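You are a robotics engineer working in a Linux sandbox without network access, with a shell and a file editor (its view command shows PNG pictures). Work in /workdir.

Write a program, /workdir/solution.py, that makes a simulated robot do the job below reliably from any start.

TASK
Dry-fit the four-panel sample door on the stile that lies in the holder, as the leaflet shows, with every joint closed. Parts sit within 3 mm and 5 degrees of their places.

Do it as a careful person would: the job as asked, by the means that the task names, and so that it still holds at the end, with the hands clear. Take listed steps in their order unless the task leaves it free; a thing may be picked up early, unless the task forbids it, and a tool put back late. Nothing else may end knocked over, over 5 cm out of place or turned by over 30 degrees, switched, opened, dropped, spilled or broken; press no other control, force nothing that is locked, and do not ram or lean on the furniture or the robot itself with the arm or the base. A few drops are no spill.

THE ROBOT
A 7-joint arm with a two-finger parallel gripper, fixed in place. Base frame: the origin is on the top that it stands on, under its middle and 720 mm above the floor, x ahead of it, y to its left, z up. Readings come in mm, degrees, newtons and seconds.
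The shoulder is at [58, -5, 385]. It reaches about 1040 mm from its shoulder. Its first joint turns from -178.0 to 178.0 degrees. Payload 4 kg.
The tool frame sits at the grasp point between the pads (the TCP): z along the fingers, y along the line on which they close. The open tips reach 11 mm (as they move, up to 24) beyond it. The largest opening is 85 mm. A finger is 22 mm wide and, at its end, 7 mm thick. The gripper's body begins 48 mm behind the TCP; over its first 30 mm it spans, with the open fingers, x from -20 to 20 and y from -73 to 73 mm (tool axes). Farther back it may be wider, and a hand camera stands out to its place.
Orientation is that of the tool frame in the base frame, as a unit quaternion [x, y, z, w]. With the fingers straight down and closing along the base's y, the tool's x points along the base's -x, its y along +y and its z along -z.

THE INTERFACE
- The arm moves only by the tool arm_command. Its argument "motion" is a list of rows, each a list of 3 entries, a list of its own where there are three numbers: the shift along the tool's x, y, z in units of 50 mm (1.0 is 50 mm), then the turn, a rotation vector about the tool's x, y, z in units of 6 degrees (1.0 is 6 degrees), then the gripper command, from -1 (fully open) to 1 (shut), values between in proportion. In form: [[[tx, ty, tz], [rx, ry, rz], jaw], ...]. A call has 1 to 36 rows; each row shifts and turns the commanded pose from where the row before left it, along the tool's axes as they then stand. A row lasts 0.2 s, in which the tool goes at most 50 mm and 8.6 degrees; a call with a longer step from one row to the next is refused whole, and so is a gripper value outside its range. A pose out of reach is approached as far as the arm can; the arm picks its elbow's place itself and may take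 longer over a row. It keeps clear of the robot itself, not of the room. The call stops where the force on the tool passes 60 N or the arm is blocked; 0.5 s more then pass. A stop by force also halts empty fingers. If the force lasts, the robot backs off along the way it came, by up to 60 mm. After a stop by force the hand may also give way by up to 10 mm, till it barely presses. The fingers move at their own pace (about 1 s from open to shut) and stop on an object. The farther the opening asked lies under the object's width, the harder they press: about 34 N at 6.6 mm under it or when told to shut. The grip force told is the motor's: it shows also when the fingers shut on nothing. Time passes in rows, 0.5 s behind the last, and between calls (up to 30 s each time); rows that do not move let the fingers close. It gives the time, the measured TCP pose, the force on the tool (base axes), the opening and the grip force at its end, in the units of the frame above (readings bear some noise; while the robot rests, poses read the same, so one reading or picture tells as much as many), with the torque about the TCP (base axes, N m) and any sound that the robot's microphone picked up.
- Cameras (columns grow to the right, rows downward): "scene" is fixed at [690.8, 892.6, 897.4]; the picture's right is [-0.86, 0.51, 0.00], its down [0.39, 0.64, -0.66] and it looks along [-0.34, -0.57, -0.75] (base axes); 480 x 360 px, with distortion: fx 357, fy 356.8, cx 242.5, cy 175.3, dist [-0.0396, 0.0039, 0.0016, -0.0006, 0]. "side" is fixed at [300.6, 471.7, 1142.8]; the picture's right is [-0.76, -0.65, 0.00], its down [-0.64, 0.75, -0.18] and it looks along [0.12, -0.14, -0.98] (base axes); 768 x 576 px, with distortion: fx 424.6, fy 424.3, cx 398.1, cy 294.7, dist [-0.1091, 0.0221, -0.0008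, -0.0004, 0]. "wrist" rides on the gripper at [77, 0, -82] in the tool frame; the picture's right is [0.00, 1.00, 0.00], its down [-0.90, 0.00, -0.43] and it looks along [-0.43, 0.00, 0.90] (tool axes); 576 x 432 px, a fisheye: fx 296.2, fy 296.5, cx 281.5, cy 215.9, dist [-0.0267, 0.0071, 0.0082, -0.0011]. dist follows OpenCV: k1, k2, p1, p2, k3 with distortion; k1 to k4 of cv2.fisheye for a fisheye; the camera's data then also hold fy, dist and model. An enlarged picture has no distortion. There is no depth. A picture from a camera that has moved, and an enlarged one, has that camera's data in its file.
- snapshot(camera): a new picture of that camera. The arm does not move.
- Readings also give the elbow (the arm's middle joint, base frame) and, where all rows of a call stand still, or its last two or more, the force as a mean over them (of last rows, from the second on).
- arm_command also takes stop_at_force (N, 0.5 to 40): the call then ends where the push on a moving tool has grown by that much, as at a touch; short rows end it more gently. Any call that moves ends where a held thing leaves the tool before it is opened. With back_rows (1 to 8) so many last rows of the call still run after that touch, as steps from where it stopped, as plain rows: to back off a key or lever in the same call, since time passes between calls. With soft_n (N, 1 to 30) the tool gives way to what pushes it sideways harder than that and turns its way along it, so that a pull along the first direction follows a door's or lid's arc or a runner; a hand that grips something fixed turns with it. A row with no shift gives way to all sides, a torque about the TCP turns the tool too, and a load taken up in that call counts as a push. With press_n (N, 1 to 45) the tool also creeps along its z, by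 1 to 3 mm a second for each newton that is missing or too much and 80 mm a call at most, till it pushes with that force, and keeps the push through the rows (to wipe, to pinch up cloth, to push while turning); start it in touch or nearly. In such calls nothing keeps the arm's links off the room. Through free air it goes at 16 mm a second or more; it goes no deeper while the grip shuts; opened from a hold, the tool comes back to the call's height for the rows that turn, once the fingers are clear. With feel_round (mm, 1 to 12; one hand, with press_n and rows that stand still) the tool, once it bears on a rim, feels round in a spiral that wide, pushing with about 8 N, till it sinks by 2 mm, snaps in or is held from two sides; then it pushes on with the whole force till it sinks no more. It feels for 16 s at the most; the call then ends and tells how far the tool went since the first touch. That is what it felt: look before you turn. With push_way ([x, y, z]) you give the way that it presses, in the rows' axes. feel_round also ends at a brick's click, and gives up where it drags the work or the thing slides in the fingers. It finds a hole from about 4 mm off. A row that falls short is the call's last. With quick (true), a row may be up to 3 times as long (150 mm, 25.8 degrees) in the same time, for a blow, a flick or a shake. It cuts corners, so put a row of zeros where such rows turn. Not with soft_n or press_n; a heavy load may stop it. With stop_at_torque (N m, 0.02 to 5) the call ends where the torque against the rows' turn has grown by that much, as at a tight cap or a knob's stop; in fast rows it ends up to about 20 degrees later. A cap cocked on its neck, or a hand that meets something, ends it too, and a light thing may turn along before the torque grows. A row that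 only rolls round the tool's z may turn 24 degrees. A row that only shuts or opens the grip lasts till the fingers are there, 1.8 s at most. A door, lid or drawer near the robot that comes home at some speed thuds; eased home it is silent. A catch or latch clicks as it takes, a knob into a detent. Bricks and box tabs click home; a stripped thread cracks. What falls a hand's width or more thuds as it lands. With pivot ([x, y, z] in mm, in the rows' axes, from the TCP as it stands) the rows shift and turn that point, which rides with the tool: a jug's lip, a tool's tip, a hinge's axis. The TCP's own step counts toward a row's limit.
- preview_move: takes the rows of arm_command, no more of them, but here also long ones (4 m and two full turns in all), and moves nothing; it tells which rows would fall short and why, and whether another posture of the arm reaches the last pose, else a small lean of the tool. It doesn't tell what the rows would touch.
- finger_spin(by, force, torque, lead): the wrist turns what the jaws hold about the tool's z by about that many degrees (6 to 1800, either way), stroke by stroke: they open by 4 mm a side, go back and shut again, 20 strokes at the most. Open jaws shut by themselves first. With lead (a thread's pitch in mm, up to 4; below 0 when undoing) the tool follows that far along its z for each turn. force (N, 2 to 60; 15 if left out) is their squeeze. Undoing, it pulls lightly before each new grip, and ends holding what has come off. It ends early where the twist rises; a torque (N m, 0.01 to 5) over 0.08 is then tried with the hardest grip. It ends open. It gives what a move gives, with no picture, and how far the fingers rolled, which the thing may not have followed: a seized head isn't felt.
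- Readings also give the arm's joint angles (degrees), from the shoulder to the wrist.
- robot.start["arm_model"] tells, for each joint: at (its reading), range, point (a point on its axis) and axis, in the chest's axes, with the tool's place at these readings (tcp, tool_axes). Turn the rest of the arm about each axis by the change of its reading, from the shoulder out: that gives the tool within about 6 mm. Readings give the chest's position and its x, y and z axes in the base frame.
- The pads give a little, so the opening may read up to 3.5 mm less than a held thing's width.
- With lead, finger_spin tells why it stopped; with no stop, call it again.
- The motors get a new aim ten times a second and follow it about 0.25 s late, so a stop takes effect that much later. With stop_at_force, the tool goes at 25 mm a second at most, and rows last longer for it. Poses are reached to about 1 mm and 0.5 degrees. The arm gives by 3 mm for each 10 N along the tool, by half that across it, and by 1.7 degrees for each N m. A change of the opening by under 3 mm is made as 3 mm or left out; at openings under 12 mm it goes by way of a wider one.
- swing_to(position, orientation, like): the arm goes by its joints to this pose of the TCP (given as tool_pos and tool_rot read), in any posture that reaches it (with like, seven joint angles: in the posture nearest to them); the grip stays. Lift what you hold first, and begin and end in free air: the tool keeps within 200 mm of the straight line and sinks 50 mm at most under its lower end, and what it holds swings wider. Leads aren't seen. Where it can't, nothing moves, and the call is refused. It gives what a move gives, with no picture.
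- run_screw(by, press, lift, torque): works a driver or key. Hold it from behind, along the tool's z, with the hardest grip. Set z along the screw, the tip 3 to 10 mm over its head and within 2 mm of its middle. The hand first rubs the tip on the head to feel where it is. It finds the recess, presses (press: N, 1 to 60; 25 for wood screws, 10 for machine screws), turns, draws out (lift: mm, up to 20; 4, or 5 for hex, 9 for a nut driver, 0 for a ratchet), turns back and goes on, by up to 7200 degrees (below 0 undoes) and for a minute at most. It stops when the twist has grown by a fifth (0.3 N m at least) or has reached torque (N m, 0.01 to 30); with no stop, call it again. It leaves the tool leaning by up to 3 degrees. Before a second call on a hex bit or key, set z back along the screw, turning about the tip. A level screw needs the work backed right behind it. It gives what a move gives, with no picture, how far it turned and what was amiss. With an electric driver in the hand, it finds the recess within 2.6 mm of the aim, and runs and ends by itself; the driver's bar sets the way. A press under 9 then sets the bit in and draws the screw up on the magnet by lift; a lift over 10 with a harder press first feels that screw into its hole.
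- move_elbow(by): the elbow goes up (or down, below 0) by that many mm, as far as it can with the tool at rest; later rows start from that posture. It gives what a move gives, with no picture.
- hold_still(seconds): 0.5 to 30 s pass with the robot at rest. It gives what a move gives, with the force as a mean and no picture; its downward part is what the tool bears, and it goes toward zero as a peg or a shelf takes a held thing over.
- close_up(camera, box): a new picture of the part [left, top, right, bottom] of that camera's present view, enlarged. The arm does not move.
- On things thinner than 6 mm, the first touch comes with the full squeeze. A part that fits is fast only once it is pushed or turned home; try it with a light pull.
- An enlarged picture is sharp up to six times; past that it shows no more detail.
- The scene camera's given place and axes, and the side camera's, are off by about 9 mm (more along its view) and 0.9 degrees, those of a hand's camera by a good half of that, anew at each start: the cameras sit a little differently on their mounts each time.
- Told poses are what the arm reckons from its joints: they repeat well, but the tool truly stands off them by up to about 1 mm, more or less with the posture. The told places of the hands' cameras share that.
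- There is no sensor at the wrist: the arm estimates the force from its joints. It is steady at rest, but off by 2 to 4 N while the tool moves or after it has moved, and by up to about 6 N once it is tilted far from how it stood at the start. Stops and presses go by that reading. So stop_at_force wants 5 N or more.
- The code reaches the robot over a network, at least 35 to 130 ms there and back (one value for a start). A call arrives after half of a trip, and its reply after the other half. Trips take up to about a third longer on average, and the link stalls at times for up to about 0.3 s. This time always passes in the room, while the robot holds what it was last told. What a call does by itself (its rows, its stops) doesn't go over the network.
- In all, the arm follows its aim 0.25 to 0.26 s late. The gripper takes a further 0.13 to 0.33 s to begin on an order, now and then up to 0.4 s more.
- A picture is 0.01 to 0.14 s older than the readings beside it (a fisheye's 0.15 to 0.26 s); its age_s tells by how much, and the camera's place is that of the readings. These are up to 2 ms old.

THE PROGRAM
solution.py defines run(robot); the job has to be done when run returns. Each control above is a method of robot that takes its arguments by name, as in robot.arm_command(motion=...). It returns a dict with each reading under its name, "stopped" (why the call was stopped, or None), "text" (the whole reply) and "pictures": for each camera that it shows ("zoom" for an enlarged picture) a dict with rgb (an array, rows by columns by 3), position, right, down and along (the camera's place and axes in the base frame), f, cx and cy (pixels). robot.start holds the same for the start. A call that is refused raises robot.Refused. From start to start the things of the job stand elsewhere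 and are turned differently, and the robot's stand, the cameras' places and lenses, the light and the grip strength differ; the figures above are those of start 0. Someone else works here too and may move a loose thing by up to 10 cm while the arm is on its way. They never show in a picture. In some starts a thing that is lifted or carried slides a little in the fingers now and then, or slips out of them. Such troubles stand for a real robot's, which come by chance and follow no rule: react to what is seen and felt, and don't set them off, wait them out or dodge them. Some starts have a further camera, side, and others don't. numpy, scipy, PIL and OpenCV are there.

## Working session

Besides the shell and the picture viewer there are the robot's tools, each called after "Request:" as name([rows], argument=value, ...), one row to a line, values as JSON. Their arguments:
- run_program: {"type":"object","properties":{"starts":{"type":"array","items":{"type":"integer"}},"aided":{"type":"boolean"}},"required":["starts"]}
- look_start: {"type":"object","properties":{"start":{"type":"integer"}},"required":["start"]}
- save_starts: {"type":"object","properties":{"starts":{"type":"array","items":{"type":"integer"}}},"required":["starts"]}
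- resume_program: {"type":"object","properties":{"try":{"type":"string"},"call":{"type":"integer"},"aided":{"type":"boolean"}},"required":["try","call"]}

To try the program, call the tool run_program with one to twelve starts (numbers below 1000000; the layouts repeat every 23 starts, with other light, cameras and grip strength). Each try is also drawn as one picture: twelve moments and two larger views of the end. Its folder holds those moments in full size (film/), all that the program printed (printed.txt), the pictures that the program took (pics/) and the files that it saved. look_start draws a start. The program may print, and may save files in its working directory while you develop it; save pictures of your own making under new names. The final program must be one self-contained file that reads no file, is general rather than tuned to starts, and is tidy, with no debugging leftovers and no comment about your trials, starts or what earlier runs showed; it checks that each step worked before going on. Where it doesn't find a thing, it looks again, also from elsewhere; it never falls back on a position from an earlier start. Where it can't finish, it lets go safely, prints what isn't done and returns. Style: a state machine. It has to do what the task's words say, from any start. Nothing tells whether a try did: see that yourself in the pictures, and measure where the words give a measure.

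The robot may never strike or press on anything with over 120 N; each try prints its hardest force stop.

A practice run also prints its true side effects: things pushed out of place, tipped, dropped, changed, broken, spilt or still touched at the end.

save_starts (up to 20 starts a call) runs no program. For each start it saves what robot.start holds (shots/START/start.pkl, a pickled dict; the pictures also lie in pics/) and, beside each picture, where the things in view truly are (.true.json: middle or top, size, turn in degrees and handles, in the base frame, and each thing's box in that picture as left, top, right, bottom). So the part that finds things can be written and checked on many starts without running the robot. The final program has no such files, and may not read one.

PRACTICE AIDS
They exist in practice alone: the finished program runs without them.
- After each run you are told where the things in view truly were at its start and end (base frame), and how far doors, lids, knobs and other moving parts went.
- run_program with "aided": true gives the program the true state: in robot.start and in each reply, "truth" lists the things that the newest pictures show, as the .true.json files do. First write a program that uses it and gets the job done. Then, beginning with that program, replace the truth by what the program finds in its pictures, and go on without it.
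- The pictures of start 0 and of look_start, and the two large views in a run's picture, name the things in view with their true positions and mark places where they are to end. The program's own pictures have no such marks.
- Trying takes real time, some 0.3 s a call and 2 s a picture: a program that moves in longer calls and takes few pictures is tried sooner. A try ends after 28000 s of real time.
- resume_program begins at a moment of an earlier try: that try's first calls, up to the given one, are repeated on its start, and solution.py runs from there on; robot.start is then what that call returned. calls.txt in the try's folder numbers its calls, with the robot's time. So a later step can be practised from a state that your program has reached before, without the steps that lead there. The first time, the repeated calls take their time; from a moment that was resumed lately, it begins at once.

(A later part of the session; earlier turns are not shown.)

```bash
cd /workdir; cat src/a_geom.py src/b_vision.py
```

```text
import collections
import dataclasses
import enum
import functools
import itertools
import operator

import cv2
import numpy as np
from scipy.ndimage import gaussian_filter
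from scipy.optimize import least_squares, linear_sum_assignment
from scipy.spatial import ConvexHull, cKDTree
from scipy.spatial.transform import Rotation


# ----------------------------------------------------------------------------
# Rigid poses: 4 x 4 matrices, in millimetres and degrees
# ----------------------------------------------------------------------------

def pose_of(position=(0, 0, 0), turn=(0, 0, 0)):
    """The pose with this position and rotation vector."""
    pose = np.eye(4)
    pose[:3, :3] = Rotation.from_rotvec(np.radians(turn)).as_matrix()
    pose[:3, 3] = position
    return pose


def shift(x=0.0, y=0.0, z=0.0):
    return pose_of((x, y, z))


def spin(x=0.0, y=0.0, z=0.0):
    return pose_of(turn=(x, y, z))


def twist_of(pose):
    """Position and rotation vector of a pose, as six numbers."""
    return np.r_[pose[:3, 3], np.degrees(Rotation.from_matrix(pose[:3, :3]).as_rotvec())]


def from_twist(twist):
    return pose_of(twist[:3], twist[3:])


def inverse(pose):
    return np.linalg.inv(pose)


def between(a, b):
    """The twist that takes pose a to pose b, in the axes of a."""
    return twist_of(inverse(a) @ b)


def apply(pose, points):
    return np.asarray(points, float) @ pose[:3, :3].T + pose[:3, 3]


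def yaw_of(pose):
    return np.degrees(np.arctan2(pose[1, 0], pose[0, 0]))


def opposed(a, b):
    """Whether the x axes of two poses run against each other."""
    return a[:3, 0] @ b[:3, 0] < 0


def wrap(angle):
    return (angle + 180.0) % 360.0 - 180.0


def norm(vectors):
    return np.linalg.norm(vectors, axis=-1)


def raised(pose, by):
    return shift(z=by) @ pose


def at_height(pose, z):
    return raised(pose, z - pose[2, 3])


def tilt_of(tool):
    """How far the fingers are from pointing straight down."""
    return np.degrees(np.arccos(np.clip(-tool[2, 2], -1, 1)))


def withdrawn(tool, by):
    """The tool moved back as nearly upward as keeps the fingers in their planes."""
    way = np.array([0, 0, 1]) - tool[2, 1] * tool[:3, 1]
    return shift(*(by * way / norm(way))) @ tool


def hand_down(yaw, lean=0.0):
    """Fingers down, camera toward yaw; a positive lean tips the hand away from its camera."""
    return spin(z=yaw) @ spin(y=-lean) @ spin(x=180)


# ----------------------------------------------------------------------------
# Shapes: unions of convex solids. Every part has x along the door, y through
# it and z up, about its own middle.
# ----------------------------------------------------------------------------

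class Shape:
    """Convex solids, each given by its corners, with sample points along the outer edges."""

    def __init__(self, solids, spacing=2.0):
        self.solids, planes = solids, []
        for corners in solids:
            faces = ConvexHull(corners).equations
            planes.append(faces[np.unique(faces.round(4) + 0.0, axis=0, return_index=True)[1]])
        self.planes = np.vstack(planes)
        self.starts = np.cumsum([0] + [len(p) for p in planes[:-1]])
        self.low, self.high = np.vstack(solids).min(0), np.vstack(solids).max(0)
        edges = []
        for corners, faces in zip(solids, planes):
            on = np.abs(corners @ faces[:, :3].T + faces[:, 3]) < 1e-3
            for i, j in itertools.combinations(range(len(corners)), 2):
                if (on[i] & on[j]).sum() == 2:
                    edges.append(self.edge(corners[i], corners[j], faces[on[i] & on[j], :3], spacing))
        self.points, self.tangents, self.faces = map(np.concatenate, zip(*edges))
        self.lines = np.repeat(np.arange(len(edges)), [len(e[0]) for e in edges])

    def edge(self, a, b, faces, spacing):
        """Points, tangents and face normals where this edge is not buried in another solid."""
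        count = round(norm(b - a) / spacing - 0.4)
        points = a + (b - a) * (np.arange(count)[:, None] + 0.5) / max(count, 1)
        for mix in ((1, -0.2), (-0.2, 1)):
            points = points[~self.holds(points + 0.05 * np.dot(mix, faces))]
        count = len(points)
        return points, np.tile((b - a) / norm(b - a), (count, 1)), np.tile(faces, (count, 1, 1))

    def distance(self, points):
        """About how far outside the solid each point lies; below zero inside."""
        heights = points @ self.planes[:, :3].T + self.planes[:, 3]
        return np.maximum.reduceat(heights, self.starts, axis=1).min(1)

    def holds(self, points):
        return self.distance(points) < 0

    def hides(self, eye, points, margin):
        """Which points this solid hides from the eye (both in its own frame)."""
        heights = points @ self.planes[:, :3].T + self.planes[:, 3] - margin
        rates = (eye - points) @ self.planes[:, :3].T
        rates[np.abs(rates) < 1e-9] = 1e-9
        crossing = -heights / rates
        enters = np.maximum.reduceat(np.where(rates < 0, crossing, 0), self.starts, axis=1)
        leaves = np.minimum.reduceat(np.where(rates > 0, crossing, 1), self.starts, axis=1)
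        return (leaves > enters).any(1)

    def above(self, z):
        """Keep only the edges above this height."""
        keep = self.points[:, 2] > z
        self.points, self.tangents = self.points[keep], self.tangents[keep]
        self.faces, self.lines = self.faces[keep], self.lines[keep]
        return self

    def corners(self):
        return box(*np.column_stack([self.low, self.high]).ravel())

    def nearby(self, points, within):
        """Those of the points that lie near its box."""
        return points[((points > self.low - within) & (points < self.high + within)).all(1)]

    def body(self, count):
        """Points strewn evenly through it."""
        points = np.random.default_rng(0).uniform(self.low, self.high, (8 * count, 3))
        return points[self.holds(points)][:count]


def assembly(things, spacing=2.0):
    """One shape made of some (shape, pose) things."""
    return Shape([apply(pose, solid) for shape, pose in things for solid in shape.solids], spacing)


def clearance(shape, pose, things, most=10.0):
    """About how far a shape stays from the nearest of some (shape, pose) things."""
    for other, place in things:
        relative = inverse(place) @ pose
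        for solid, points in ((other, apply(relative, shape.points)),
                              (shape, apply(inverse(relative), other.points[::2]))):
            most = solid.distance(solid.nearby(points, most)).min(initial=most)
        if most < 0:
            break
    return most


class Relief:
    """How high things stand over each place of the bench, with a margin round them."""

    CELL, HALF, MARGIN = 5.0, 1500.0, 15.0

    def __init__(self, things):
        heights = np.zeros((round(2 * self.HALF / self.CELL),) * 2, np.float32)
        solids = [apply(pose, solid) for shape, pose in things for solid in shape.solids]
        for solid in sorted(solids, key=lambda corners: corners[:, 2].max()):
            cv2.fillConvexPoly(heights, cv2.convexHull(self.cells(solid)), solid[:, 2].max())
        self.heights = cv2.dilate(heights, np.ones((9, 9))) + self.MARGIN

    def cells(self, points):
        return np.rint((points[:, :2] + self.HALF) / self.CELL).astype(np.int32)

    def lift(self, points, floor=0.0):
        """By how much the points have to rise to pass over everything and over the floor."""
        columns, rows = self.cells(points).T
        return max(0.0, (np.maximum(self.heights[rows, columns], floor) - points[:, 2]).max())


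def box(x0, x1, y0, y1, z0, z1):
    return np.array(list(itertools.product((x0, x1), (y0, y1), (z0, z1))), float)


def slab(length, width, z0, z1, x=0.0, y=0.0):
    return box(x - length / 2, x + length / 2, y - width / 2, y + width / 2, z0, z1)


def tenon(length, height, x=0.0):
    """A tongue with chamfered upper and lower ends."""
    half, cut = height / 2, 2 * CHAMFER
    return np.vstack([slab(length, TONGUE, LEAD_IN - half, half - LEAD_IN, x),
                      slab(length - cut, TONGUE - cut, -half, half, x)])


THICK = 26.0            # of stiles, rails and muntins
GROOVE = 7.6            # width of the grooves
GROOVE_DEPTH = 8.0
TONGUE = 7.0            # thickness of tenons and panel rims
CHAMFER = 1.25          # width of the chamfers on tenons and rims
LEAD_IN = 2.1           # length of a tenon's chamfer
TENON = 24.3            # length of a rail's tenons
RAIL = 140.0            # a rail from shoulder to shoulder
STILE_LENGTH = 424.0
STILE_HEIGHT = 40.0
STILE_TOP = 52.0        # top of the stile in the holder
RAIL_WIDTH = {"wide": 60.0, "lock": 50.0, "narrow": 40.0}
RAIL_PLACE = {"wide": -170.0, "lock": -15.0, "narrow": 180.0}
BAY_WIDTH = {"short": 100.0, "long": 150.0}
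BAY_PLACE = {"short": -90.0, "long": 85.0}
PANEL_HEIGHT = 70.5
MUNTIN_HEIGHT = 30.0
BLOCK_SLOTS = (-100, 0, 100)
STAND_SLOTS = (-90, -30, 30, 90)
SLOT_FLOOR, SLOT_TOP = 12.0, 20.0
HAND_CAMERA = (77.0, 0.0, -82.0)


def cheeks(length, height):
    return [slab(length, (THICK - GROOVE) / 2, -height / 2, height / 2, y=side * (THICK + GROOVE) / 4)
            for side in (-1, 1)]


def stile_shape():
    ends = [-STILE_LENGTH / 2, STILE_LENGTH / 2]
    ends[1:1] = [x + side * (RAIL_WIDTH[name] / 2 - 8.8)
                 for name, x in RAIL_PLACE.items() for side in (-1, 1)]
    tops = (20, -6, 12, -6, 12, -6, 20)
    core = [box(a, b, -GROOVE / 2, GROOVE / 2, -20, top) for a, b, top in zip(ends, ends[1:], tops)]
    return Shape(cheeks(STILE_LENGTH, STILE_HEIGHT) + core).above(6)


def top_stile_shape():
    """The stile with its groove down."""
    run = STILE_LENGTH - 42
    plugs = [slab(21, GROOVE, -20, GROOVE_DEPTH - 20, side * (run + 21) / 2) for side in (-1, 1)]
    return Shape(cheeks(STILE_LENGTH, STILE_HEIGHT) + [slab(STILE_LENGTH, GROOVE, GROOVE_DEPTH - 20, 20)] + plugs)


def rail_shape(name):
    half = RAIL_WIDTH[name] / 2
    left = -half if name == "wide" else GROOVE_DEPTH - half
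    right = half if name == "narrow" else half - GROOVE_DEPTH
    core = box(left, right, -GROOVE / 2, GROOVE / 2, -RAIL / 2, RAIL / 2)
    return Shape(cheeks(2 * half, RAIL) + [core, tenon(2 * half - 18, RAIL + 2 * TENON)])


def muntin_shape(bay):
    body, core = BAY_WIDTH[bay] - 2, MUNTIN_HEIGHT - 2 * GROOVE_DEPTH
    stubs = [tenon(7.0, core, side * (body + 7) / 2) for side in (-1, 1)]
    return Shape(cheeks(body, MUNTIN_HEIGHT) + [slab(body, GROOVE, -core / 2, core / 2)] + stubs)


def panel_shape(bay):
    def layer(inset, thickness):
        half = PANEL_HEIGHT / 2 - inset
        return slab(BAY_WIDTH[bay] + 14 - 2 * inset, thickness, -half, half)

    return Shape([np.vstack([layer(0, TONGUE - 2 * CHAMFER), layer(1.5, TONGUE)]),
                  np.vstack([layer(9.6, TONGUE), layer(21, 16)])])


def finger_reach(opening):
    """How far the finger tips reach beyond the TCP."""
    return float(np.interp(opening, (0, 26, 50, 70, 85), (24, 23.5, 20.5, 16, 11)))


@functools.cache
def hand_shape(opening, with_camera=True):
    """The gripper with its camera in the tool frame, about as it takes up room."""
    half, tip = opening / 2, finger_reach(opening)
    knuckle = float(np.interp(opening, (0, 40, 85), (63, 67, 73)))
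    solids = [slab(40, 76, -100, -48)]
    if with_camera:
        solids += [slab(76, 90, -330, -95), box(-50, -25, -18, 18, -120, -80),
                   box(66, 101, -18, 18, -110, -80), box(30, 88, -46, 46, -170, -135)]
    for side in (-1, 1):
        solids.append(np.vstack([slab(23, 7.5, tip - 40, tip, y=side * (half + 3.75)),
                                 slab(23, 11, tip - 40, tip - 30, y=side * (half + 5.5))]))
        solids.append(np.vstack([slab(38, 20, tip - 44, tip - 36, y=side * (half + 10)),
                                 slab(38, 60, -85, -62, y=side * (knuckle - 30))]))
    return Shape(solids, spacing=6.0)


STILE = stile_shape()
TOP_STILE = top_stile_shape()
RAILS = {name: rail_shape(name) for name in RAIL_WIDTH}
STANDING_RAILS = [(RAILS[name], shift(x, 0, (STILE_HEIGHT + RAIL) / 2)) for name, x in RAIL_PLACE.items()]
RAIL_TOPS = assembly(STANDING_RAILS).above(130)
FRAME = assembly(STANDING_RAILS + [(STILE, np.eye(4))]).above(6)
MUNTINS = {bay: muntin_shape(bay) for bay in BAY_WIDTH}
PANELS = {bay: panel_shape(bay) for bay in BAY_WIDTH}
HOLDER = Shape([slab(470, 100, 0, 12)]
               + [slab(22, 67, 12, 36, x=s * 224) for s in (-1, 1)]
               + [slab(89, 20, 12, 36, x=s * 145.5, y=t * 23.5) for s in (-1, 1) for t in (-1, 1)])
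STILE_IN_HOLDER = assembly([(STILE, np.eye(4)), (HOLDER, shift(z=STILE_HEIGHT / 2 - STILE_TOP))])
BLOCK = Shape([slab(100, 270, 0, 34)])
STAND = Shape([slab(130, 220, 0, SLOT_FLOOR)]
              + [slab(130, 7, SLOT_FLOOR, SLOT_TOP, y=y + s * 8) for y in STAND_SLOTS for s in (-1, 1)])
LEAFLET = Shape([np.vstack([slab(420, 193, 0, 1), slab(420, 2, 264, 265, y=95.5)])], spacing=6.0)
COLUMN = Shape([slab(130, 130, 0, 270)], spacing=30.0)
ROBOT_PLATE = Shape([box(-95, 125, -122, 207, 0, 100)], spacing=6.0)
ROBOT_POSTS = Shape([slab(96, 96, 100, 440, x=60), slab(70, 70, 100, 900, -50, 165)], spacing=6.0)


# ----------------------------------------------------------------------------
# Vision: fitting the edges of known shapes to pictures
# ----------------------------------------------------------------------------

class View:
    """A picture with its lens, its pose and the solids that may block its sight."""

    def __init__(self, picture):
        self.rgb = np.asarray(picture["rgb"], np.float32)
        axes = np.column_stack([picture["right"], picture["down"], picture["along"]])
        self.pose = self.told = pose_of(picture["position"], np.degrees(Rotation.from_matrix(axes).as_rotvec()))
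        self.focal = np.array([picture["f"], picture.get("fy", picture["f"])], float)
        self.centre = np.array([picture["cx"], picture["cy"]], float)
        self.model, self.dist = picture.get("model"), picture.get("dist")
        self.size = np.array(self.rgb.shape[1::-1])
        self.hand = None
        self.blockers = []
        self.blurred = {}
        self.unblocked = None

    def project(self, points):
        """Pixels of points in the base frame; far outside for those out of sight."""
        p = apply(inverse(self.pose), points)
        flat = p[..., :2] / np.maximum(p[..., 2:], 1e-3)
        r = np.maximum(norm(flat), 1e-9)[..., None]
        if self.model == "fisheye":
            angle = np.arctan(r)
            flat = flat / r * angle * np.polyval([*self.dist[::-1], 1], angle ** 2)
        elif self.model == "radial":
            k1, k2, p1, p2, k3 = self.dist
            x, y, rr = flat[..., :1], flat[..., 1:], np.minimum(r * r, 4)
            flat = flat * np.polyval([k3, k2, k1, 1], rr) + np.concatenate(
                [2 * p1 * x * y + p2 * (rr + 2 * x * x), p1 * (rr + 2 * y * y) + 2 * p2 * x * y], -1)
        return np.where(r < 2.2, flat * self.focal + self.centre, -1e4)

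    def shows(self, pixels, margin=3):
        return ((pixels > margin) & (pixels < self.size - 1 - margin)).all(-1)

    def sees(self, points, blockers):
        seen = self.shows(self.project(points))
        for shape, pose, margin in blockers + self.blockers:
            local = inverse(pose)
            seen[seen] = ~shape.hides(apply(local, self.pose[:3, 3]), apply(local, points[seen]),
                                      margin)
        return seen

    def frame(self, points, margin):
        """The box for an enlarged picture that holds those of the points that are in sight."""
        pixels = self.project(points[self.sees(points, [])])
        if not len(pixels):
            return [0, 0, *self.size.tolist()]
        low, high = pixels.min(0) - margin, pixels.max(0) + margin
        half = np.clip((high - low) / 2, self.size[0] / 12, self.size / 2)
        middle = np.clip((low + high) / 2, half, self.size - half)
        return np.r_[middle - half, middle + half].round().tolist()

    def clear(self):
        """The pixels that none of the blockers covers."""
        if self.unblocked is None:
            covered = np.zeros(self.rgb.shape[:2], np.uint8)
            for shape, pose, _ in self.blockers:
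                for solid in shape.solids:
                    rim = (solid[:, None] + solid) / 2
                    pixels = self.project(apply(pose, rim.reshape(-1, 3)))
                    pixels = pixels[pixels[:, 0] > -1e3].astype(np.int32)
                    if len(pixels):
                        cv2.fillConvexPoly(covered, cv2.convexHull(pixels), 1)
            self.unblocked = cv2.dilate(covered, np.ones((13, 13))) == 0
        return self.unblocked

    def sample(self, pixels, blur):
        if blur not in self.blurred:
            self.blurred[blur] = cv2.GaussianBlur(self.rgb, (0, 0), blur)
        grid = pixels.reshape(len(pixels), -1, 2).astype(np.float32)
        colours = cv2.remap(self.blurred[blur], grid, None, cv2.INTER_LINEAR,
                            borderMode=cv2.BORDER_REPLICATE)
        return colours.reshape(*pixels.shape[:-1], 3)


class Probe:
    """What one picture shows across each visible edge point of a shape."""

    def __init__(self, view, shape, pose, others, reach, step=1):
        points = apply(pose, shape.points)
        blockers = [(shape, pose, -0.05)] + [(s, p, 0.3) for s, p in others]
        eye = apply(inverse(pose), view.pose[:3, 3])
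        fronts = (np.einsum("nij,nj->ni", shape.faces, eye - shape.points) > 0).sum(1)
        index = np.flatnonzero(fronts > 0)
        index = index[view.sees(points[index], blockers)]
        pixels = view.project(points[index])
        along = view.project(points[index] + shape.tangents[index] @ pose[:3, :3].T) - pixels
        depth = norm(points[index] - view.pose[:3, 3])
        facing = norm(along) * depth / view.focal[0]
        keep = (facing > 0.12) & ~self.crowded(pixels, along, depth, shape.lines[index])
        self.index, self.pixels = index[keep], pixels[keep]
        crease = np.sqrt(np.clip(1 - shape.faces[self.index].prod(1).sum(1), 0, 1))
        self.weight = np.minimum(facing[keep] * 1.5, 1) * np.where(fronts[self.index] == 1, 1.0, crease / 2)
        along = along[keep] / norm(along[keep])[:, None]
        self.normal = along[:, ::-1] * (1, -1)
        self.step, self.reach = step, reach
        local = shape.points[self.index]
        self.slopes = np.column_stack(
            [((view.project(apply(pose @ from_twist(0.02 * unit), local)) - self.pixels)
              * self.normal).sum(1) for unit in np.eye(6)]) / (0.02 * step)
        self.offsets = np.zeros((len(local), 2 * reach + 1))
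        self.peaks = self.offsets.copy()
        if len(local):
            self.find_peaks(view, along)

    @staticmethod
    def crowded(pixels, along, depth, lines):
        """Points that lie too close beside a nearer, parallel edge to be told from it."""
        hidden = np.zeros(len(pixels), bool)
        if len(pixels) > 1:
            unit = along / np.maximum(norm(along), 1e-6)[:, None]
            radius = max(4.0, 1.5 * np.percentile(norm(along), 90))
            i, j = cKDTree(pixels).query_pairs(radius, output_type="ndarray").T
            across = np.abs(((pixels[j] - pixels[i]) * unit[i, ::-1] * (1, -1)).sum(1))
            close = (lines[i] != lines[j]) & (across < 3) & (np.abs((unit[i] * unit[j]).sum(1)) > 0.95)
            close &= np.abs(depth[i] - depth[j]) > 3
            hidden[np.where(depth[i] > depth[j], i, j)[close]] = True
        return hidden

    def find_peaks(self, view, along):
        across = np.arange(-self.reach - 2, self.reach + 3) * self.step
        grid = (self.pixels[:, None, None] + across[:, None, None] * self.normal[:, None, None]
                + np.array([-2, -1, 0, 1, 2])[:, None] * 1.2 * along[:, None, None])
        colours = view.sample(grid, 0.7 * self.step).mean(2)
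        rise = norm(colours[:, 2:] - colours[:, :-2]) / 2
        left, mid, right = rise[:, :-2], rise[:, 1:-1], rise[:, 2:]
        strength = np.maximum(mid - 1.5, 0)
        strength *= (mid >= left) & (mid > right) & view.shows(grid[:, 2:-2, 2], 1)
        self.peaks = strength / (strength + 7)
        bend = np.minimum(left - 2 * mid + right, -1e-6)
        self.offsets = (np.arange(-self.reach, self.reach + 1)
                        + np.clip(0.5 * (left - right) / bend, -0.5, 0.5))

    def match(self, twist, width):
        """The offset and the worth of the best edge near where the twist puts each point."""
        worth = self.peaks * np.exp(-0.5 * ((self.offsets - (self.slopes @ twist)[:, None]) / width) ** 2)
        best = worth.argmax(1)[:, None]
        return (np.take_along_axis(self.offsets, best, 1)[:, 0],
                np.take_along_axis(worth, best, 1)[:, 0])


class Fit:
    """The pose of a shape that best explains its edges in some pictures.

    spread holds the expected error of the guess, as a twist about the pivot.
    score is the share of the visible edges that were found, and support the
    same for the edges that fix each axis.
    """

    REACH = 30

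    def __init__(self, views, shape, guess, spread, others=(), pivot=(0, 0, 0)):
        self.views, self.shape, self.others = views, shape, list(others)
        self.guess = self.pose = guess
        self.basis = np.diag(np.asarray(spread, float))
        self.basis[:3, 3:] = np.radians(np.cross(pivot, self.basis[3:, 3:])).T
        self.support, self.seen = np.zeros(6), np.zeros(6)
        self.covariance = self.basis @ self.basis.T
        self.count, self.score = 0, 0.0
        slopes = np.vstack([probe.slopes for probe in self.probes(1)]) @ self.basis
        if len(slopes) < 8:
            return
        travel = 2.5 * np.percentile(norm(slopes), 90)
        while travel > 3:
            step = int(np.ceil(travel / self.REACH))
            self.search(travel / step, step)
            travel = 5 * step * (step > 1)
        for widths in ((2.5, 2, 1.5, 1.2), (1.5, 1.2, 1.0), (1.0, 1.0)):
            self.refine(widths)

    def probes(self, reach, step=1):
        return [Probe(v, self.shape, self.pose, self.others, reach, step) for v in self.views]

    def search(self, travel, step):
        """Scatter poses that move the edges by up to travel steps, then finer ones round the best."""
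        probes = self.probes(self.REACH + 8, step)
        slopes = np.vstack([probe.slopes for probe in probes]) @ self.basis
        if len(slopes) < 8:
            return
        table = np.vstack([probe.peaks * probe.weight[:, None] for probe in probes])
        axes = np.linalg.eigh(slopes.T @ slopes)[1]
        unit = 1 / np.maximum(np.percentile(np.abs(slopes @ axes), 98, 0), 1e-6)
        telling = np.minimum(norm(slopes @ axes * unit), 1.5)
        table *= (telling / telling.mean())[:, None]
        thin = slice(None, None, len(slopes) // 500 + 1)
        slopes, table = slopes[thin].astype(np.float32), np.pad(table[thin], ((0, 0), (1, 1)))
        columns = np.arange(table.shape[1])
        off = np.linalg.solve(self.basis, between(self.guess, self.pose))
        random = np.random.default_rng(0)
        cloud, size = np.zeros((1, 6)), travel / 2
        for width, keep in ((travel / 6 + 1, 150), (travel / 12 + 1, 60), (1.5, 30), (1.1, 10), (0.9, 1)):
            soft = (table[:, None] * np.exp(-0.5 * ((columns[:, None] - columns) / width) ** 2)).max(2)
            jumps = random.standard_t(3, (2400, 6)) * np.minimum(size * unit, 1.0)
            cloud = np.vstack([cloud, np.resize(cloud, jumps.shape) + jumps @ axes.T])
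            column = np.clip(cloud.astype(np.float32) @ slopes.T + len(columns) / 2, 0, len(columns) - 1)
            score = soft[np.arange(len(soft)), column.astype(np.int16)].sum(1)
            score -= 0.4 * ((cloud + off) ** 2).sum(1)
            cloud, size = cloud[np.argsort(-score)[:keep]], 0.5 * width
        self.pose = self.pose @ from_twist(self.basis @ cloud[0])

    def refine(self, widths):
        probes = self.probes(7)
        slopes = np.vstack([p.slopes for p in probes])
        if not len(slopes):
            return
        share = np.concatenate([p.weight for p in probes])
        prior = inverse(self.basis @ self.basis.T)
        off, twist = between(self.guess, self.pose), np.zeros(6)
        for width in widths:
            offset, worth = map(np.concatenate, zip(*(p.match(twist, width) for p in probes)))
            weighted = slopes.T * worth * share / 1.5
            self.covariance = inverse(weighted @ slopes + prior)
            twist = self.covariance @ (weighted @ offset - prior @ off)
        self.pose = self.pose @ from_twist(twist)
        found = worth > 0.2
        pull = (slopes / np.maximum(np.abs(slopes).max(0), 1e-9)) ** 2 * share[:, None]
        self.seen = pull.sum(0)
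        self.support = found @ pull / np.maximum(self.seen, 1e-9)
        self.count, self.score = len(found), float(found @ share / share.sum())


def calibrate(fits, stile):
    """How the hand camera sits on its mount, where the stile is, and how many of its fits agree with both."""
    arm_error = np.diag([0.35, 0.35, 0.35, 0.05, 0.05, 0.05]) ** 2
    seen = [(fit.views[0].told, inverse(fit.views[0].pose) @ fit.pose,
             np.linalg.cholesky(inverse(fit.covariance + arm_error)).T) for fit in fits]
    spread = np.array([4, 4, 6, 0.6, 0.6, 0.6, 30, 30, 0.4, 0.08, 0.05, 5])

    def errors(x):
        mount, pose = from_twist(x[:6]), stile @ from_twist(x[6:])
        return np.concatenate([w @ between(pose, told @ mount @ relative)
                               for told, relative, w in seen] + [x / spread])

    x = np.zeros(12)
    for loss in ("soft_l1", "cauchy"):
        x = least_squares(errors, x, loss=loss, f_scale=2.0).x
    misses = np.abs(errors(x)[:-len(x)]).reshape(-1, 6).max(1)
    return from_twist(x[:6]), stile @ from_twist(x[6:]), int((misses < 6).sum())
```

```bash
cd /workdir; cat src/c_survey.py src/d_arm.py
```

```text
# ----------------------------------------------------------------------------
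# Survey: finding things on the bench without a guess
# ----------------------------------------------------------------------------

class Survey:
    """Pictures laid flat onto level planes, in which the top outlines of things are sought."""

    CELL = 3.0
    BINS = 12

    def __init__(self, views, middle=(250, 0), half=900):
        self.views = views
        self.origin = np.asarray(middle[:2], float) - half
        steps = np.arange(0, 2 * half, self.CELL)
        self.grid = np.stack(np.meshgrid(steps, steps), -1) + self.origin
        self.planes = {}
        self.bench, self.bare = self.find_bench()
        self.open = self.bench & ~self.bare

    def flatten(self, view, z):
        """The picture as it falls on the plane at height z, and where that is valid."""
        points = np.dstack([self.grid, np.full(self.grid.shape[:2], z)])
        pixels = view.project(points)
        cells = np.clip(pixels, 0, view.size - 1).astype(int)
        valid = view.shows(pixels) & view.clear()[cells[..., 1], cells[..., 0]]
        return view.sample(pixels, 0.7), valid

    def find_bench(self):
        """The cells within the bench top, and those where its green shows."""
        bare = np.zeros(self.grid.shape[:2], bool)
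        for view in self.views:
            flat, valid = self.flatten(view, 0.0)
            bare |= valid & is_green(flat)
        bare = cv2.morphologyEx(bare.astype(np.uint8), cv2.MORPH_OPEN, np.ones((3, 3)))
        _, labels, stats, _ = cv2.connectedComponentsWithStats(bare)
        large = np.isin(labels, 1 + np.flatnonzero(stats[1:, cv2.CC_STAT_AREA] > 400))
        bench = np.zeros_like(bare)
        if large.any():
            cv2.fillConvexPoly(bench, cv2.convexHull(cv2.findNonZero(large.astype(np.uint8))), 1)
        return cv2.dilate(bench, np.ones((21, 21))) > 0, bare > 0

    def edges(self, z):
        """For each direction of a normal, how plainly the pictures show an edge at this height."""
        if z not in self.planes:
            angles = np.pi * np.arange(self.BINS) / self.BINS
            total = np.zeros((self.BINS, *self.grid.shape[:2]), np.float32)
            count = np.zeros(self.grid.shape[:2], np.float32)
            for view in self.views:
                flat, valid = self.flatten(view, z)
                gx, gy = (cv2.Sobel(flat, cv2.CV_32F, *axis) / 8 for axis in ((1, 0), (0, 1)))
                xx, xy, yy = (gx * gx).sum(2), (gx * gy).sum(2), (gy * gy).sum(2)
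                strength = np.sqrt(xx + yy)
                strength = valid * strength / (strength + 12) / (xx + yy + 1e-3)
                for k, angle in enumerate(angles):
                    agree = (xx - yy) * float(np.cos(2 * angle)) + 2 * xy * float(np.sin(2 * angle))
                    total[k] += np.maximum(agree * strength, 0)
                count += valid
            total /= np.maximum(count, 1)
            self.planes[z] = np.stack([cv2.GaussianBlur(t, (0, 0), 0.8) for t in total])
        return self.planes[z]

    def cells(self, points):
        return np.rint((np.asarray(points)[..., :2] - self.origin) / self.CELL).astype(np.int32)

    def cover(self, things, view=None, margin=0):
        """The cells that lie under things, or behind them as a picture has it."""
        covered = np.zeros(self.bare.shape, np.uint8)
        for corners in (apply(pose, solid) for shape, pose in things for solid in shape.solids):
            if view is not None:
                eye = view.pose[:3, 3]
                corners = eye + (corners - eye) * eye[2] / np.maximum(eye[2] - corners[:, 2:], 20)
            cv2.fillConvexPoly(covered, cv2.convexHull(self.cells(corners)), 1)
        return cv2.dilate(covered, np.ones((2 * margin + 1,) * 2)) > 0

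    def claim(self, shape, pose):
        """Leave the room that a known thing takes out of further searches."""
        self.open &= ~self.cover([(shape, pose)])

    def stands_free(self, shape, pose):
        """Whether the bench shows round most of a place, and not within it."""
        rim = np.array([(x, y, 0) for x in np.linspace(-1, 1, 9) for y in (-1, 1)] + [(-1, 0, 0), (1, 0, 0)])
        shares = []
        for points in (rim * (shape.high + 9), rim * (shape.high - 7)):
            columns, rows = np.clip(self.cells(apply(pose, points)), 0, len(self.bare) - 1).T
            shares.append(self.bare[rows, columns].mean())
        return shares[0] > 0.4 and shares[1] < 0.3

    def candidates(self, outline, count=4):
        """The likeliest places, as (score, pose on the bench), of an outline of (z, length, width, x, y)."""
        height, width = self.bare.shape
        spots = np.flatnonzero(self.open)
        if not len(spots):
            return []
        sides = []
        for z, length, across, x, y in outline:
            for axis, (run, gap) in enumerate(((length, across), (across, length))):
                marks = np.linspace(-0.45, 0.45, int(np.clip(run / 14, 3, 14))) * run
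                points = np.array(list(itertools.product(marks, (-gap / 2, gap / 2))))
                sides.append((z, axis, (points[:, ::-1] if axis else points) + (x, y)))
        yaws = np.arange(0, 180, 1.5 if outline[0][1] > 300 else 3.0)
        best, best_yaw = np.zeros(len(spots)), np.zeros(len(spots))
        for yaw in yaws:
            sums, weights = np.zeros((2, len(spots)), np.float32), np.zeros(2)
            for z, axis, points in sides:
                normal = round((yaw + 90 * (1 - axis)) * self.BINS / 180) % self.BINS
                plane = self.edges(z)[normal].ravel()
                steps = np.rint(points @ spin(z=yaw)[:2, :2].T / self.CELL).astype(int) @ (1, width)
                for step in steps:
                    sums[axis] += plane.take(spots + step, mode="clip")
                weights[axis] += len(steps)
            score = np.sqrt(sums[0] * sums[1] / weights.prod())
            best_yaw[score > best] = yaw
            best = np.maximum(best, score)
        places, found = self.grid.reshape(-1, 2)[spots], []
        for _ in range(count):
            k = best.argmax()
            found.append((float(best[k]), shift(*places[k]) @ spin(z=best_yaw[k])))
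            best[norm(places - places[k]) < 15] = 0
        return found


class Contours:
    """The edges in a picture, as the distance from each pixel to the nearest one that runs in each direction."""

    BINS = 12

    def __init__(self, view):
        self.view = view
        smooth = cv2.GaussianBlur(view.rgb, (0, 0), 1.2)
        edges = cv2.Canny(smooth.astype(np.uint8), 14, 30, L2gradient=True) > 0
        gx, gy = (cv2.Sobel(smooth, cv2.CV_32F, *axis) for axis in ((1, 0), (0, 1)))
        doubled = np.degrees(np.arctan2(-2 * (gx * gy).sum(2), (gy * gy - gx * gx).sum(2)))
        self.distances = np.stack([
            cv2.distanceTransform((~edges | (np.abs(wrap(doubled - angle)) > 32)).astype(np.uint8), cv2.DIST_L2, 3)
            for angle in np.arange(self.BINS) * 360 / self.BINS])

    def agreement(self, shape, places, turns, slack):
        """For many poses of a shape, the share of its outline that has such an edge within about the slack."""
        view, some = self.view, slice(None, None, len(shape.points) // 90)
        local, axes = shape.points[some], turns.as_matrix().transpose(0, 2, 1)
        eyes = turns.inv().apply(view.pose[:3, 3] - places)
        fronts = (np.einsum("pfj,npj->npf", shape.faces[some], eyes[:, None] - local, optimize=True) > 0).sum(2)
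        pixels = view.project(local @ axes + places[:, None])
        along = view.project((local + shape.tangents[some]) @ axes + places[:, None]) - pixels
        bins = np.rint(np.arctan2(along[..., 1], along[..., 0]) * self.BINS / np.pi).astype(int) % self.BINS
        columns, rows = np.moveaxis(np.clip(pixels, 0, view.size - 1).astype(int), -1, 0)
        misses = self.distances[bins, rows, columns] * norm(eyes)[:, None] / view.focal[0]
        found = np.where(view.shows(pixels), np.exp(-misses / slack), 0.3)
        weights = np.choose(fronts, (0, 1, 0.3))
        return (found * weights).sum(1) / weights.sum(1)


class Hull:
    """The room over the bench, with the votes of the pictures on where a thing is.

    Each picture votes along its lines of sight: for, where it shows the colour of
    the thing, and against, where it shows the bench.
    """

    LAYER = 4.0
    LAYERS = 68

    def __init__(self, survey, maps, things=()):
        self.survey = survey
        self.size = np.array([survey.CELL, survey.CELL, self.LAYER])
        self.origin = np.r_[survey.origin, -self.LAYER / 2]
        self.votes = np.zeros((self.LAYERS, *survey.bare.shape), np.float32)
        for view, votes in zip(survey.views, maps):
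            x, y, z = (view.pose[:3, 3] - self.origin) / self.size
            for k, layer in enumerate(self.votes):
                scale = z / max(z - k, 5)
                warp = np.array([[scale, 0, x * (1 - scale)], [0, scale, y * (1 - scale)]])
                layer += cv2.warpAffine(votes, warp, layer.shape, flags=cv2.INTER_LINEAR | cv2.WARP_INVERSE_MAP)
        self.votes[0] = -len(maps)
        for shape, pose in things:
            corners = self.cells(apply(pose, shape.corners()))
            cells = np.mgrid[tuple(map(slice, corners.min(0), corners.max(0) + 1))].reshape(3, -1).T
            inside = shape.distance(apply(inverse(pose), cells * self.size + self.origin)) < -1
            self.votes[tuple(cells[inside].T[::-1])] = -len(maps)

    def cells(self, points):
        cells = np.rint((points - self.origin) / self.size).astype(int)
        return np.clip(cells, 0, np.array(self.votes.shape[::-1]) - 1)

    def likely_places(self, count, random):
        """Points over the bench, drawn where the votes are high."""
        votes = (self.votes * self.survey.bench).ravel()
        cells = np.flatnonzero(votes > 0.3 * max(votes.max(), 1))
        if not len(cells):
            return np.zeros((0, 3))
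        drawn = random.choice(cells, count, p=votes[cells] ** 3 / (votes[cells] ** 3).sum())
        return np.column_stack(np.unravel_index(drawn, self.votes.shape)[::-1]) * self.size + self.origin

    def search(self, shape, count, contours=()):
        """The poses of a shape that gather the most votes, and whose outlines lie on the contours."""
        random, body, turns = np.random.default_rng(0), shape.body(100), Rotation.random(20000, 0)
        places = self.likely_places(len(turns), random)
        if not len(places):
            return []
        places -= turns.apply(random.choice(body, len(turns))) / 2
        swing = 1 / np.maximum(np.sqrt((shape.high ** 2).sum() - shape.high ** 2), 25)
        for size, keep in ((14, 400), (10, 200), (7, 100), (5, 60), (3.5, 40), (2.5, 30), (2, 20), (0, count)):
            points = np.einsum("nij,pj->npi", turns.as_matrix(), body) + places[:, None]
            scores = self.votes[tuple(self.cells(points).T[::-1])].mean(0) - places[:, 2] / 400
            for picture in contours:
                scores += len(self.survey.views) / len(contours) * picture.agreement(shape, places, turns, 2 + size / 2)
            best = self.distinct(np.argsort(-scores)[:2500], places, turns, shape.high, keep)
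            if size:
                jumps = random.normal(size=(6000, 6)) * size * random.uniform(0.2, 1, (6000, 1))
                jumps[:len(best)] = 0
                best = np.resize(best, len(jumps))
                places = places[best] + jumps[:, :3]
                turns = turns[best] * Rotation.from_rotvec(jumps[:, 3:] * swing)
        note("hull", scores[best].round(2))
        return [pose_of(places[k], np.degrees(turns[k].as_rotvec())) for k in best]

    @staticmethod
    def distinct(order, places, turns, half, count):
        """The first few in the order that differ in where they are or how they lie."""
        axes = turns[order].as_matrix()
        spread = np.einsum("nij,j,nkj->nik", axes, half, axes).reshape(-1, 9)
        marks, kept = np.hstack([places[order], spread]), []
        while len(order) and len(kept) < count:
            kept.append(order[0])
            far = norm(marks - marks[0]) > 9
            order, marks = order[far], marks[far]
        return np.array(kept)


def wood_maps(survey, parts, racks, others):
    """Votes for the pale wood of the door where none of the known parts accounts for it."""
    flats, zones = [], []
    for view in survey.views:
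        flat, valid = survey.flatten(view, 0.0)
        red, green, blue = np.moveaxis(flat, -1, 0)
        bins = np.dstack([flat.mean(2) / 16, (red - green + 30) / 5, (red - blue + 30) / 8])
        zone = np.select([~valid, survey.cover(parts, view), survey.cover(parts, view, 2),
                          survey.cover(others, view, 3), survey.cover(racks, view, 2)], [0, 1, 0, 0, 2], 3)
        flats.append((np.clip(bins, 0, 19).astype(int) @ (400, 20, 1), valid & is_green(flat)))
        zones.append(zone)
    colours, green = map(np.array, zip(*flats))
    zones = np.array(zones)
    shares = np.array([np.bincount(colours[(zones == zone) & ~green], minlength=8000) for zone in range(4)])
    shares = gaussian_filter((shares / (shares.sum(1, keepdims=True) + 1)).reshape(4, 20, 20, 20), (0, 1, 0.7, 0.7))
    shares = shares.reshape(4, -1)
    pale = np.clip(3 * shares[1] / (shares[1] + shares + 1e-4) - 1.2, 0, 1)
    return np.where(green, -2, pale[zones, colours] * (zones >= 2)).astype(np.float32)


def find_leaflet(survey):
    """The pose of the leaflet in which its face covers the most white, and the least else, in the pictures."""
    random, maps = np.random.default_rng(0), []
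    for view in survey.views:
        white = (view.rgb.min(2) > 0.82 * np.percentile(view.rgb.min(2), 99.5)).astype(np.uint8)
        white = cv2.morphologyEx(white, cv2.MORPH_OPEN, np.ones((3, 3)))
        white = cv2.morphologyEx(white, cv2.MORPH_CLOSE, np.ones((13, 13))) & ~is_green(view.rgb)
        maps.append(np.pad(view.clear() * (2.0 * white - 1), 1))
    across, up = random.uniform(-1, 1, (2, 150))
    face = np.column_stack([across, up, (1 + up) / 2]) * LEAFLET.high
    cloud = np.column_stack([random.choice(survey.grid[survey.bench], 3000), random.uniform(0, 360, 3000)])
    for size, keep in ((30, 60), (15, 20), (7, 5), (3, 1), (0, 1)):
        turns = Rotation.from_euler("z", cloud[:, 2:], degrees=True)
        points = np.einsum("nij,pj->npi", turns.as_matrix(), face) + (cloud * (1, 1, 0))[:, None]
        normals, scores = turns.apply((0, -LEAFLET.high[2], 2 * LEAFLET.high[1])), 0
        for view, votes in zip(survey.views, maps):
            rays = view.pose[:3, 3] - points
            area = np.maximum((rays * normals[:, None]).sum(2), 0) / norm(rays) ** 3
            pixels = np.clip(view.project(points) + 1, 0, view.size + 1).astype(int)
            scores = scores + (area * votes[pixels[..., 1], pixels[..., 0]]).sum(1)
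        best = cloud[np.argsort(-scores)[:keep]]
        cloud = np.resize(best, (600, 3)) + size * random.normal(size=(600, 3)) * (1, 1, 0.3)
    return Fit(survey.views, LEAFLET, shift(*best[0, :2]) @ spin(z=best[0, 2]), (12, 12, 0.5, 0.1, 0.1, 4)).pose


def is_green(rgb):
    red, green, blue = np.moveaxis(rgb, -1, 0)
    return (green > 1.12 * red + 2) & (green > 0.98 * blue)


HOLDER_OUTLINE = ([(STILE_TOP, STILE_LENGTH, THICK, 0, 0), (12, 470, 100, 0, 0)]
                  + [(36, 22, 67, s * 224, 0) for s in (-1, 1)]
                  + [(36, 89, 67, s * 145.5, 0) for s in (-1, 1)])
STILE_OUTLINE = [(STILE_HEIGHT, STILE_LENGTH, THICK, 0, 0)]
MUNTIN_OUTLINE = {bay: [(MUNTIN_HEIGHT, width - 2, THICK, 0, 0)] for bay, width in BAY_WIDTH.items()}
BLOCK_OUTLINE = [(34, 100, 270, 0, 0)]
STAND_OUTLINE = [(SLOT_FLOOR, 130, 220, 0, 0)] + [(SLOT_TOP, 130, 23, 0, y) for y in STAND_SLOTS]


# ----------------------------------------------------------------------------
# The arm: reach, moves and pictures
# ----------------------------------------------------------------------------

class Trouble(Exception):
    """A step did not work out."""


class Arm:
    """The robot, with the pose that it was last told (aim) and the pose that it reads (pose)."""

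    FULL_OPENING = 85.0

    def __init__(self, robot):
        self.robot = robot
        model = robot.start["arm_model"]
        shoulder, elbow, wrist = (np.array(model["point"][i]) for i in (1, 3, 5))
        self.shoulder = np.array([*model["point"][0][:2], shoulder[2]]) + robot.start["chest position"]
        self.links = norm(np.array([elbow - shoulder, wrist - elbow, model["tcp"] - wrist]))
        self.limits = np.array(model["range"])
        self.jaw = -1.0
        self.read(robot.start)
        self.aim = self.pose
        self.lenses = {name: View(robot.start["pictures"][name]) for name in ("wrist", "scene")}
        self.camera = inverse(self.pose) @ self.lenses["wrist"].told
        self.mounts = {"wrist": np.eye(4)}      # how each calibrated camera sits, from its told pose
        self.anchors = {}                       # shifts that make a camera agree with the place at hand

    def read(self, reply):
        self.reply = reply
        self.pose = pose_of(reply["tool_pos"], np.degrees(Rotation.from_quat(reply["tool_rot"]).as_rotvec()))
        self.force = np.array(reply.get("mean force", reply["wrist_force"]), float)
        self.opening = reply["gripper_width"]
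        self.stopped = reply.get("stopped")

    # -- reach

    def wrist(self, tool):
        return tool[:3, 3] - self.links[2] * tool[:3, 2]

    def posture(self, tool):
        """Joint angles for a tool pose with the elbow up, and the room left to the joint limits."""
        upper, fore, _ = self.links
        x, y, z = self.wrist(tool) - self.shoulder
        cosine = (x * x + y * y + z * z - upper ** 2 - fore ** 2) / (2 * upper * fore)
        elbow = np.arccos(np.clip(cosine, -1, 1))
        base = np.arctan2(y, x)
        lift = np.arctan2(np.hypot(x, y), z) - np.arctan2(fore * np.sin(elbow), upper + fore * np.cos(elbow))
        base, lift, elbow = np.degrees([base, lift, elbow])
        rest = (spin(y=-lift - elbow) @ spin(z=-base) @ tool @ spin(z=180))[:3, :3]
        roll, pitch, turn = np.degrees([np.arctan2(rest[1, 2], rest[0, 2]), np.arccos(np.clip(rest[2, 2], -1, 1)),
                                        np.arctan2(rest[2, 1], -rest[2, 0])])
        ease = max(min(110 - abs(roll), pitch - 12), 5)     # a wrist that is straight or bent back is a last choice
        if abs(roll) > 110:
            roll, pitch, turn = wrap(roll + 180), -pitch, wrap(turn + 180)
        joints = np.array([base, lift, 0, elbow, -roll, pitch, -turn])
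        room = np.minimum(joints - self.limits[:, 0], self.limits[:, 1] - joints)
        return joints, min(*room[[1, 5, 6]], 110 + base, 98 - base, lift + 8, elbow - 22, 2.5 * room[3], ease,
                           self.limits[6, 1] - abs(turn + roll) * (pitch < 25))

    def room(self, *tools):
        return min(self.posture(tool)[1] for tool in tools)

    def eased(self, tool):
        """The pose, drawn toward the base or turned where the arm would have to stretch or overbend its wrist."""
        for _ in range(15):
            offset = self.wrist(tool) - self.shoulder
            most = np.sqrt(max((0.98 * self.links[:2].sum()) ** 2 - offset[2] ** 2, 0))
            tool = shift(*offset[:2] * min(most / norm(offset[:2]) - 1, 0)) @ tool
            if abs(self.posture(tool)[0][5]) < self.limits[5, 1] - 2:
                break
            axis = np.cross(tool[:3, 2], np.subtract(*self.forearm(tool)[:2])) @ tool[:3, :3]
            tool = tool @ spin(*(2 * axis / norm(axis)))
        return tool

    def forearm(self, tool):
        """Points along the forearm, from the wrist on."""
        base, lift, _, elbow = self.posture(tool)[0][:4]
        return self.wrist(tool) - np.outer((0, 70, 140, 210), (spin(z=base) @ spin(y=lift + elbow))[:3, 2])

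    def bearing(self, point):
        return float(np.degrees(np.arctan2(*(np.asarray(point)[:2] - self.shoulder[:2])[::-1])))

    def way_to(self, goal, step, turn):
        """Poses from here to the goal, in which the hand keeps off the base and the wrist never winds up."""
        def describe(tool, roll):
            swing = np.cross((0, 0, -1), tool[:3, 2])
            swing *= tilt_of(tool) / max(norm(swing), 1e-9)
            wound = self.bearing(self.wrist(tool)) + roll
            return np.r_[tool[:3, 3], swing[:2], wound + wrap(yaw_of(spin(*-swing) @ tool) - wound)]

        def offsets(tool):
            return np.array([tool[:2, 3], self.wrist(tool)[:2]]) - self.shoulder[:2]

        start = describe(self.aim, self.reply["joint angles"][6])
        end = describe(goal, self.posture(goal)[0][6])
        nearest = np.min([norm(offsets(self.aim)), norm(offsets(goal)), (200, 260)], 0)
        most_back = min(self.posture(self.aim)[0][1], self.posture(goal)[0][1], 0) - 2
        count = int(np.ceil(max(norm((end - start)[:3]) / step, norm((end - start)[3:]) / turn, 1)))
        poses = []
        for x, y, z, *swing, yaw in np.linspace(start, end, count + 1)[1:]:
            tool = shift(x, y, z) @ spin(*swing) @ hand_down(yaw)
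            points = offsets(tool)
            outward = points[0] / norm(points[0])
            short = np.maximum(nearest ** 2 - norm(points) ** 2, 0)
            push = (np.sqrt((points @ outward) ** 2 + short) - np.abs(points @ outward)).max()
            while self.posture(shift(*(push * outward)) @ tool)[0][1] < most_back:
                push += 10
            poses.append(shift(*(push * outward)) @ tool)
        return poses

    def looking_at(self, point, yaw, lean, distance, ahead=0.0):
        """The tool pose that has the point this far from the camera, so many degrees above its axis."""
        tool = hand_down(yaw, lean)
        sight = apply(tool @ self.camera @ spin(x=ahead), (0, 0, distance))
        return shift(*(point - sight)) @ tool

    # -- moves

    def follow(self, poses, step=30.0, turn=6.0, rest=1, **options):
        """Go through the poses in straight rows; False if a call was stopped on the way."""
        rows, last = [], self.aim
        for goal in poses:
            start, twist = last, between(last, goal)
            count = int(np.ceil(max(norm(twist[:3]) / step, norm(twist[3:]) / turn, 1e-6)))
            for k in range(1, count + 1):
                pose = start @ from_twist(twist * k / count)
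                rows.append((between(last, pose), pose))
                last = pose
        rows += [(np.zeros(6), last)] * rest
        for first in range(0, len(rows), 36):
            batch = rows[first:first + 36]
            motion = [[(t[:3] / 50).tolist(), (t[3:] / 6).tolist(), self.jaw] for t, _ in batch]
            self.read(self.robot.arm_command(motion=motion, **options))
            self.aim = batch[-1][1]
            error = between(self.aim, self.pose)
            if self.stopped or norm(error[:3]) > 15 or norm(error[3:]) > 5:
                self.aim = self.pose
                return False
        return True

    def move(self, *poses, **options):
        """Go through free air; being stopped is trouble."""
        if not self.follow(poses, **options):
            note("SHORT", between(poses[-1], self.pose).round(1), self.force, self.stopped)
            raise Trouble(f"the arm stopped short: {self.stopped or 'it could not follow'}")
        error = between(self.aim, self.pose)
        drift = np.r_[0.3 * error[:3] if norm(error[:3]) < 1.2 else 0.8 * error[:3],
                      error[3:] * (norm(error[3:]) > 0.8)]
        self.aim = self.aim @ from_twist(drift)

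    def raise_elbow(self):
        """Bring the elbow back up where it has swung out sideways."""
        lift = self.posture(self.aim)[0][1]
        sunk = self.shoulder[2] + self.links[0] * np.cos(np.radians(lift)) - self.reply["elbow"][2]
        if sunk > 25 and lift > 15:
            self.read(self.robot.move_elbow(by=float(sunk)))
            note("elbow", sunk, self.reply["joint angles"], self.stopped, between(self.aim, self.pose))

    def far_from(self, tool, base_or_hand=60.0):
        """Whether the joints are far from the usual posture at a pose."""
        joints, room = self.posture(tool)
        slack = (base_or_hand, 60, 60, 120, 120, 120, 2 * base_or_hand)
        return room > 0 and (np.abs(joints - self.reply["joint angles"]) > slack).any()

    def swing(self, tool):
        """Go by the joints to a pose, and to the usual posture there; stay where there is no such way."""
        try:
            self.read(self.robot.swing_to(position=tool[:3, 3].tolist(), like=self.posture(tool)[0].tolist(),
                                          orientation=Rotation.from_matrix(tool[:3, :3]).as_quat().tolist()))
        except self.robot.Refused:
            note("swing refused")
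            return
        note("swing", self.posture(tool)[0], self.reply["joint angles"], self.stopped, between(tool, self.pose))
        self.aim = self.pose
        if self.stopped:
            raise Trouble(f"the arm stopped short: {self.stopped}")

    def wait(self, seconds):
        self.read(self.robot.hold_still(seconds=seconds))

    def set_jaw(self, opening):
        """The opening that the fingers take during the next move."""
        self.jaw = float(np.clip(1 - 2 * opening / self.FULL_OPENING, -1, 1))

    def grip(self, opening):
        self.set_jaw(opening)
        self.follow([], rest=4)

    # -- pictures

    def snapshot(self, camera="wrist"):
        return self.placed(View(self.robot.snapshot(camera=camera)["pictures"][camera]), camera)

    def close_up(self, points, margin=10.0, camera="wrist"):
        """An enlarged picture round some points."""
        lens = self.lenses[camera]
        if camera == "wrist":
            lens.told = self.pose @ self.camera
        frame = self.placed(lens, camera).frame(points, margin)
        return self.placed(View(self.robot.close_up(camera=camera, box=frame)["pictures"]["zoom"]), camera)

    def placed(self, view, camera):
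        """The view with its camera's true pose, and with the hand in its way."""
        view.pose = self.anchors.get(camera, np.eye(4)) @ view.told @ self.mounts.get(camera, np.eye(4))
        view.hand = self.pose
        view.blockers = [(hand_shape(round(self.opening), with_camera=camera != "wrist"), self.pose, 1.0)]
        return view
```

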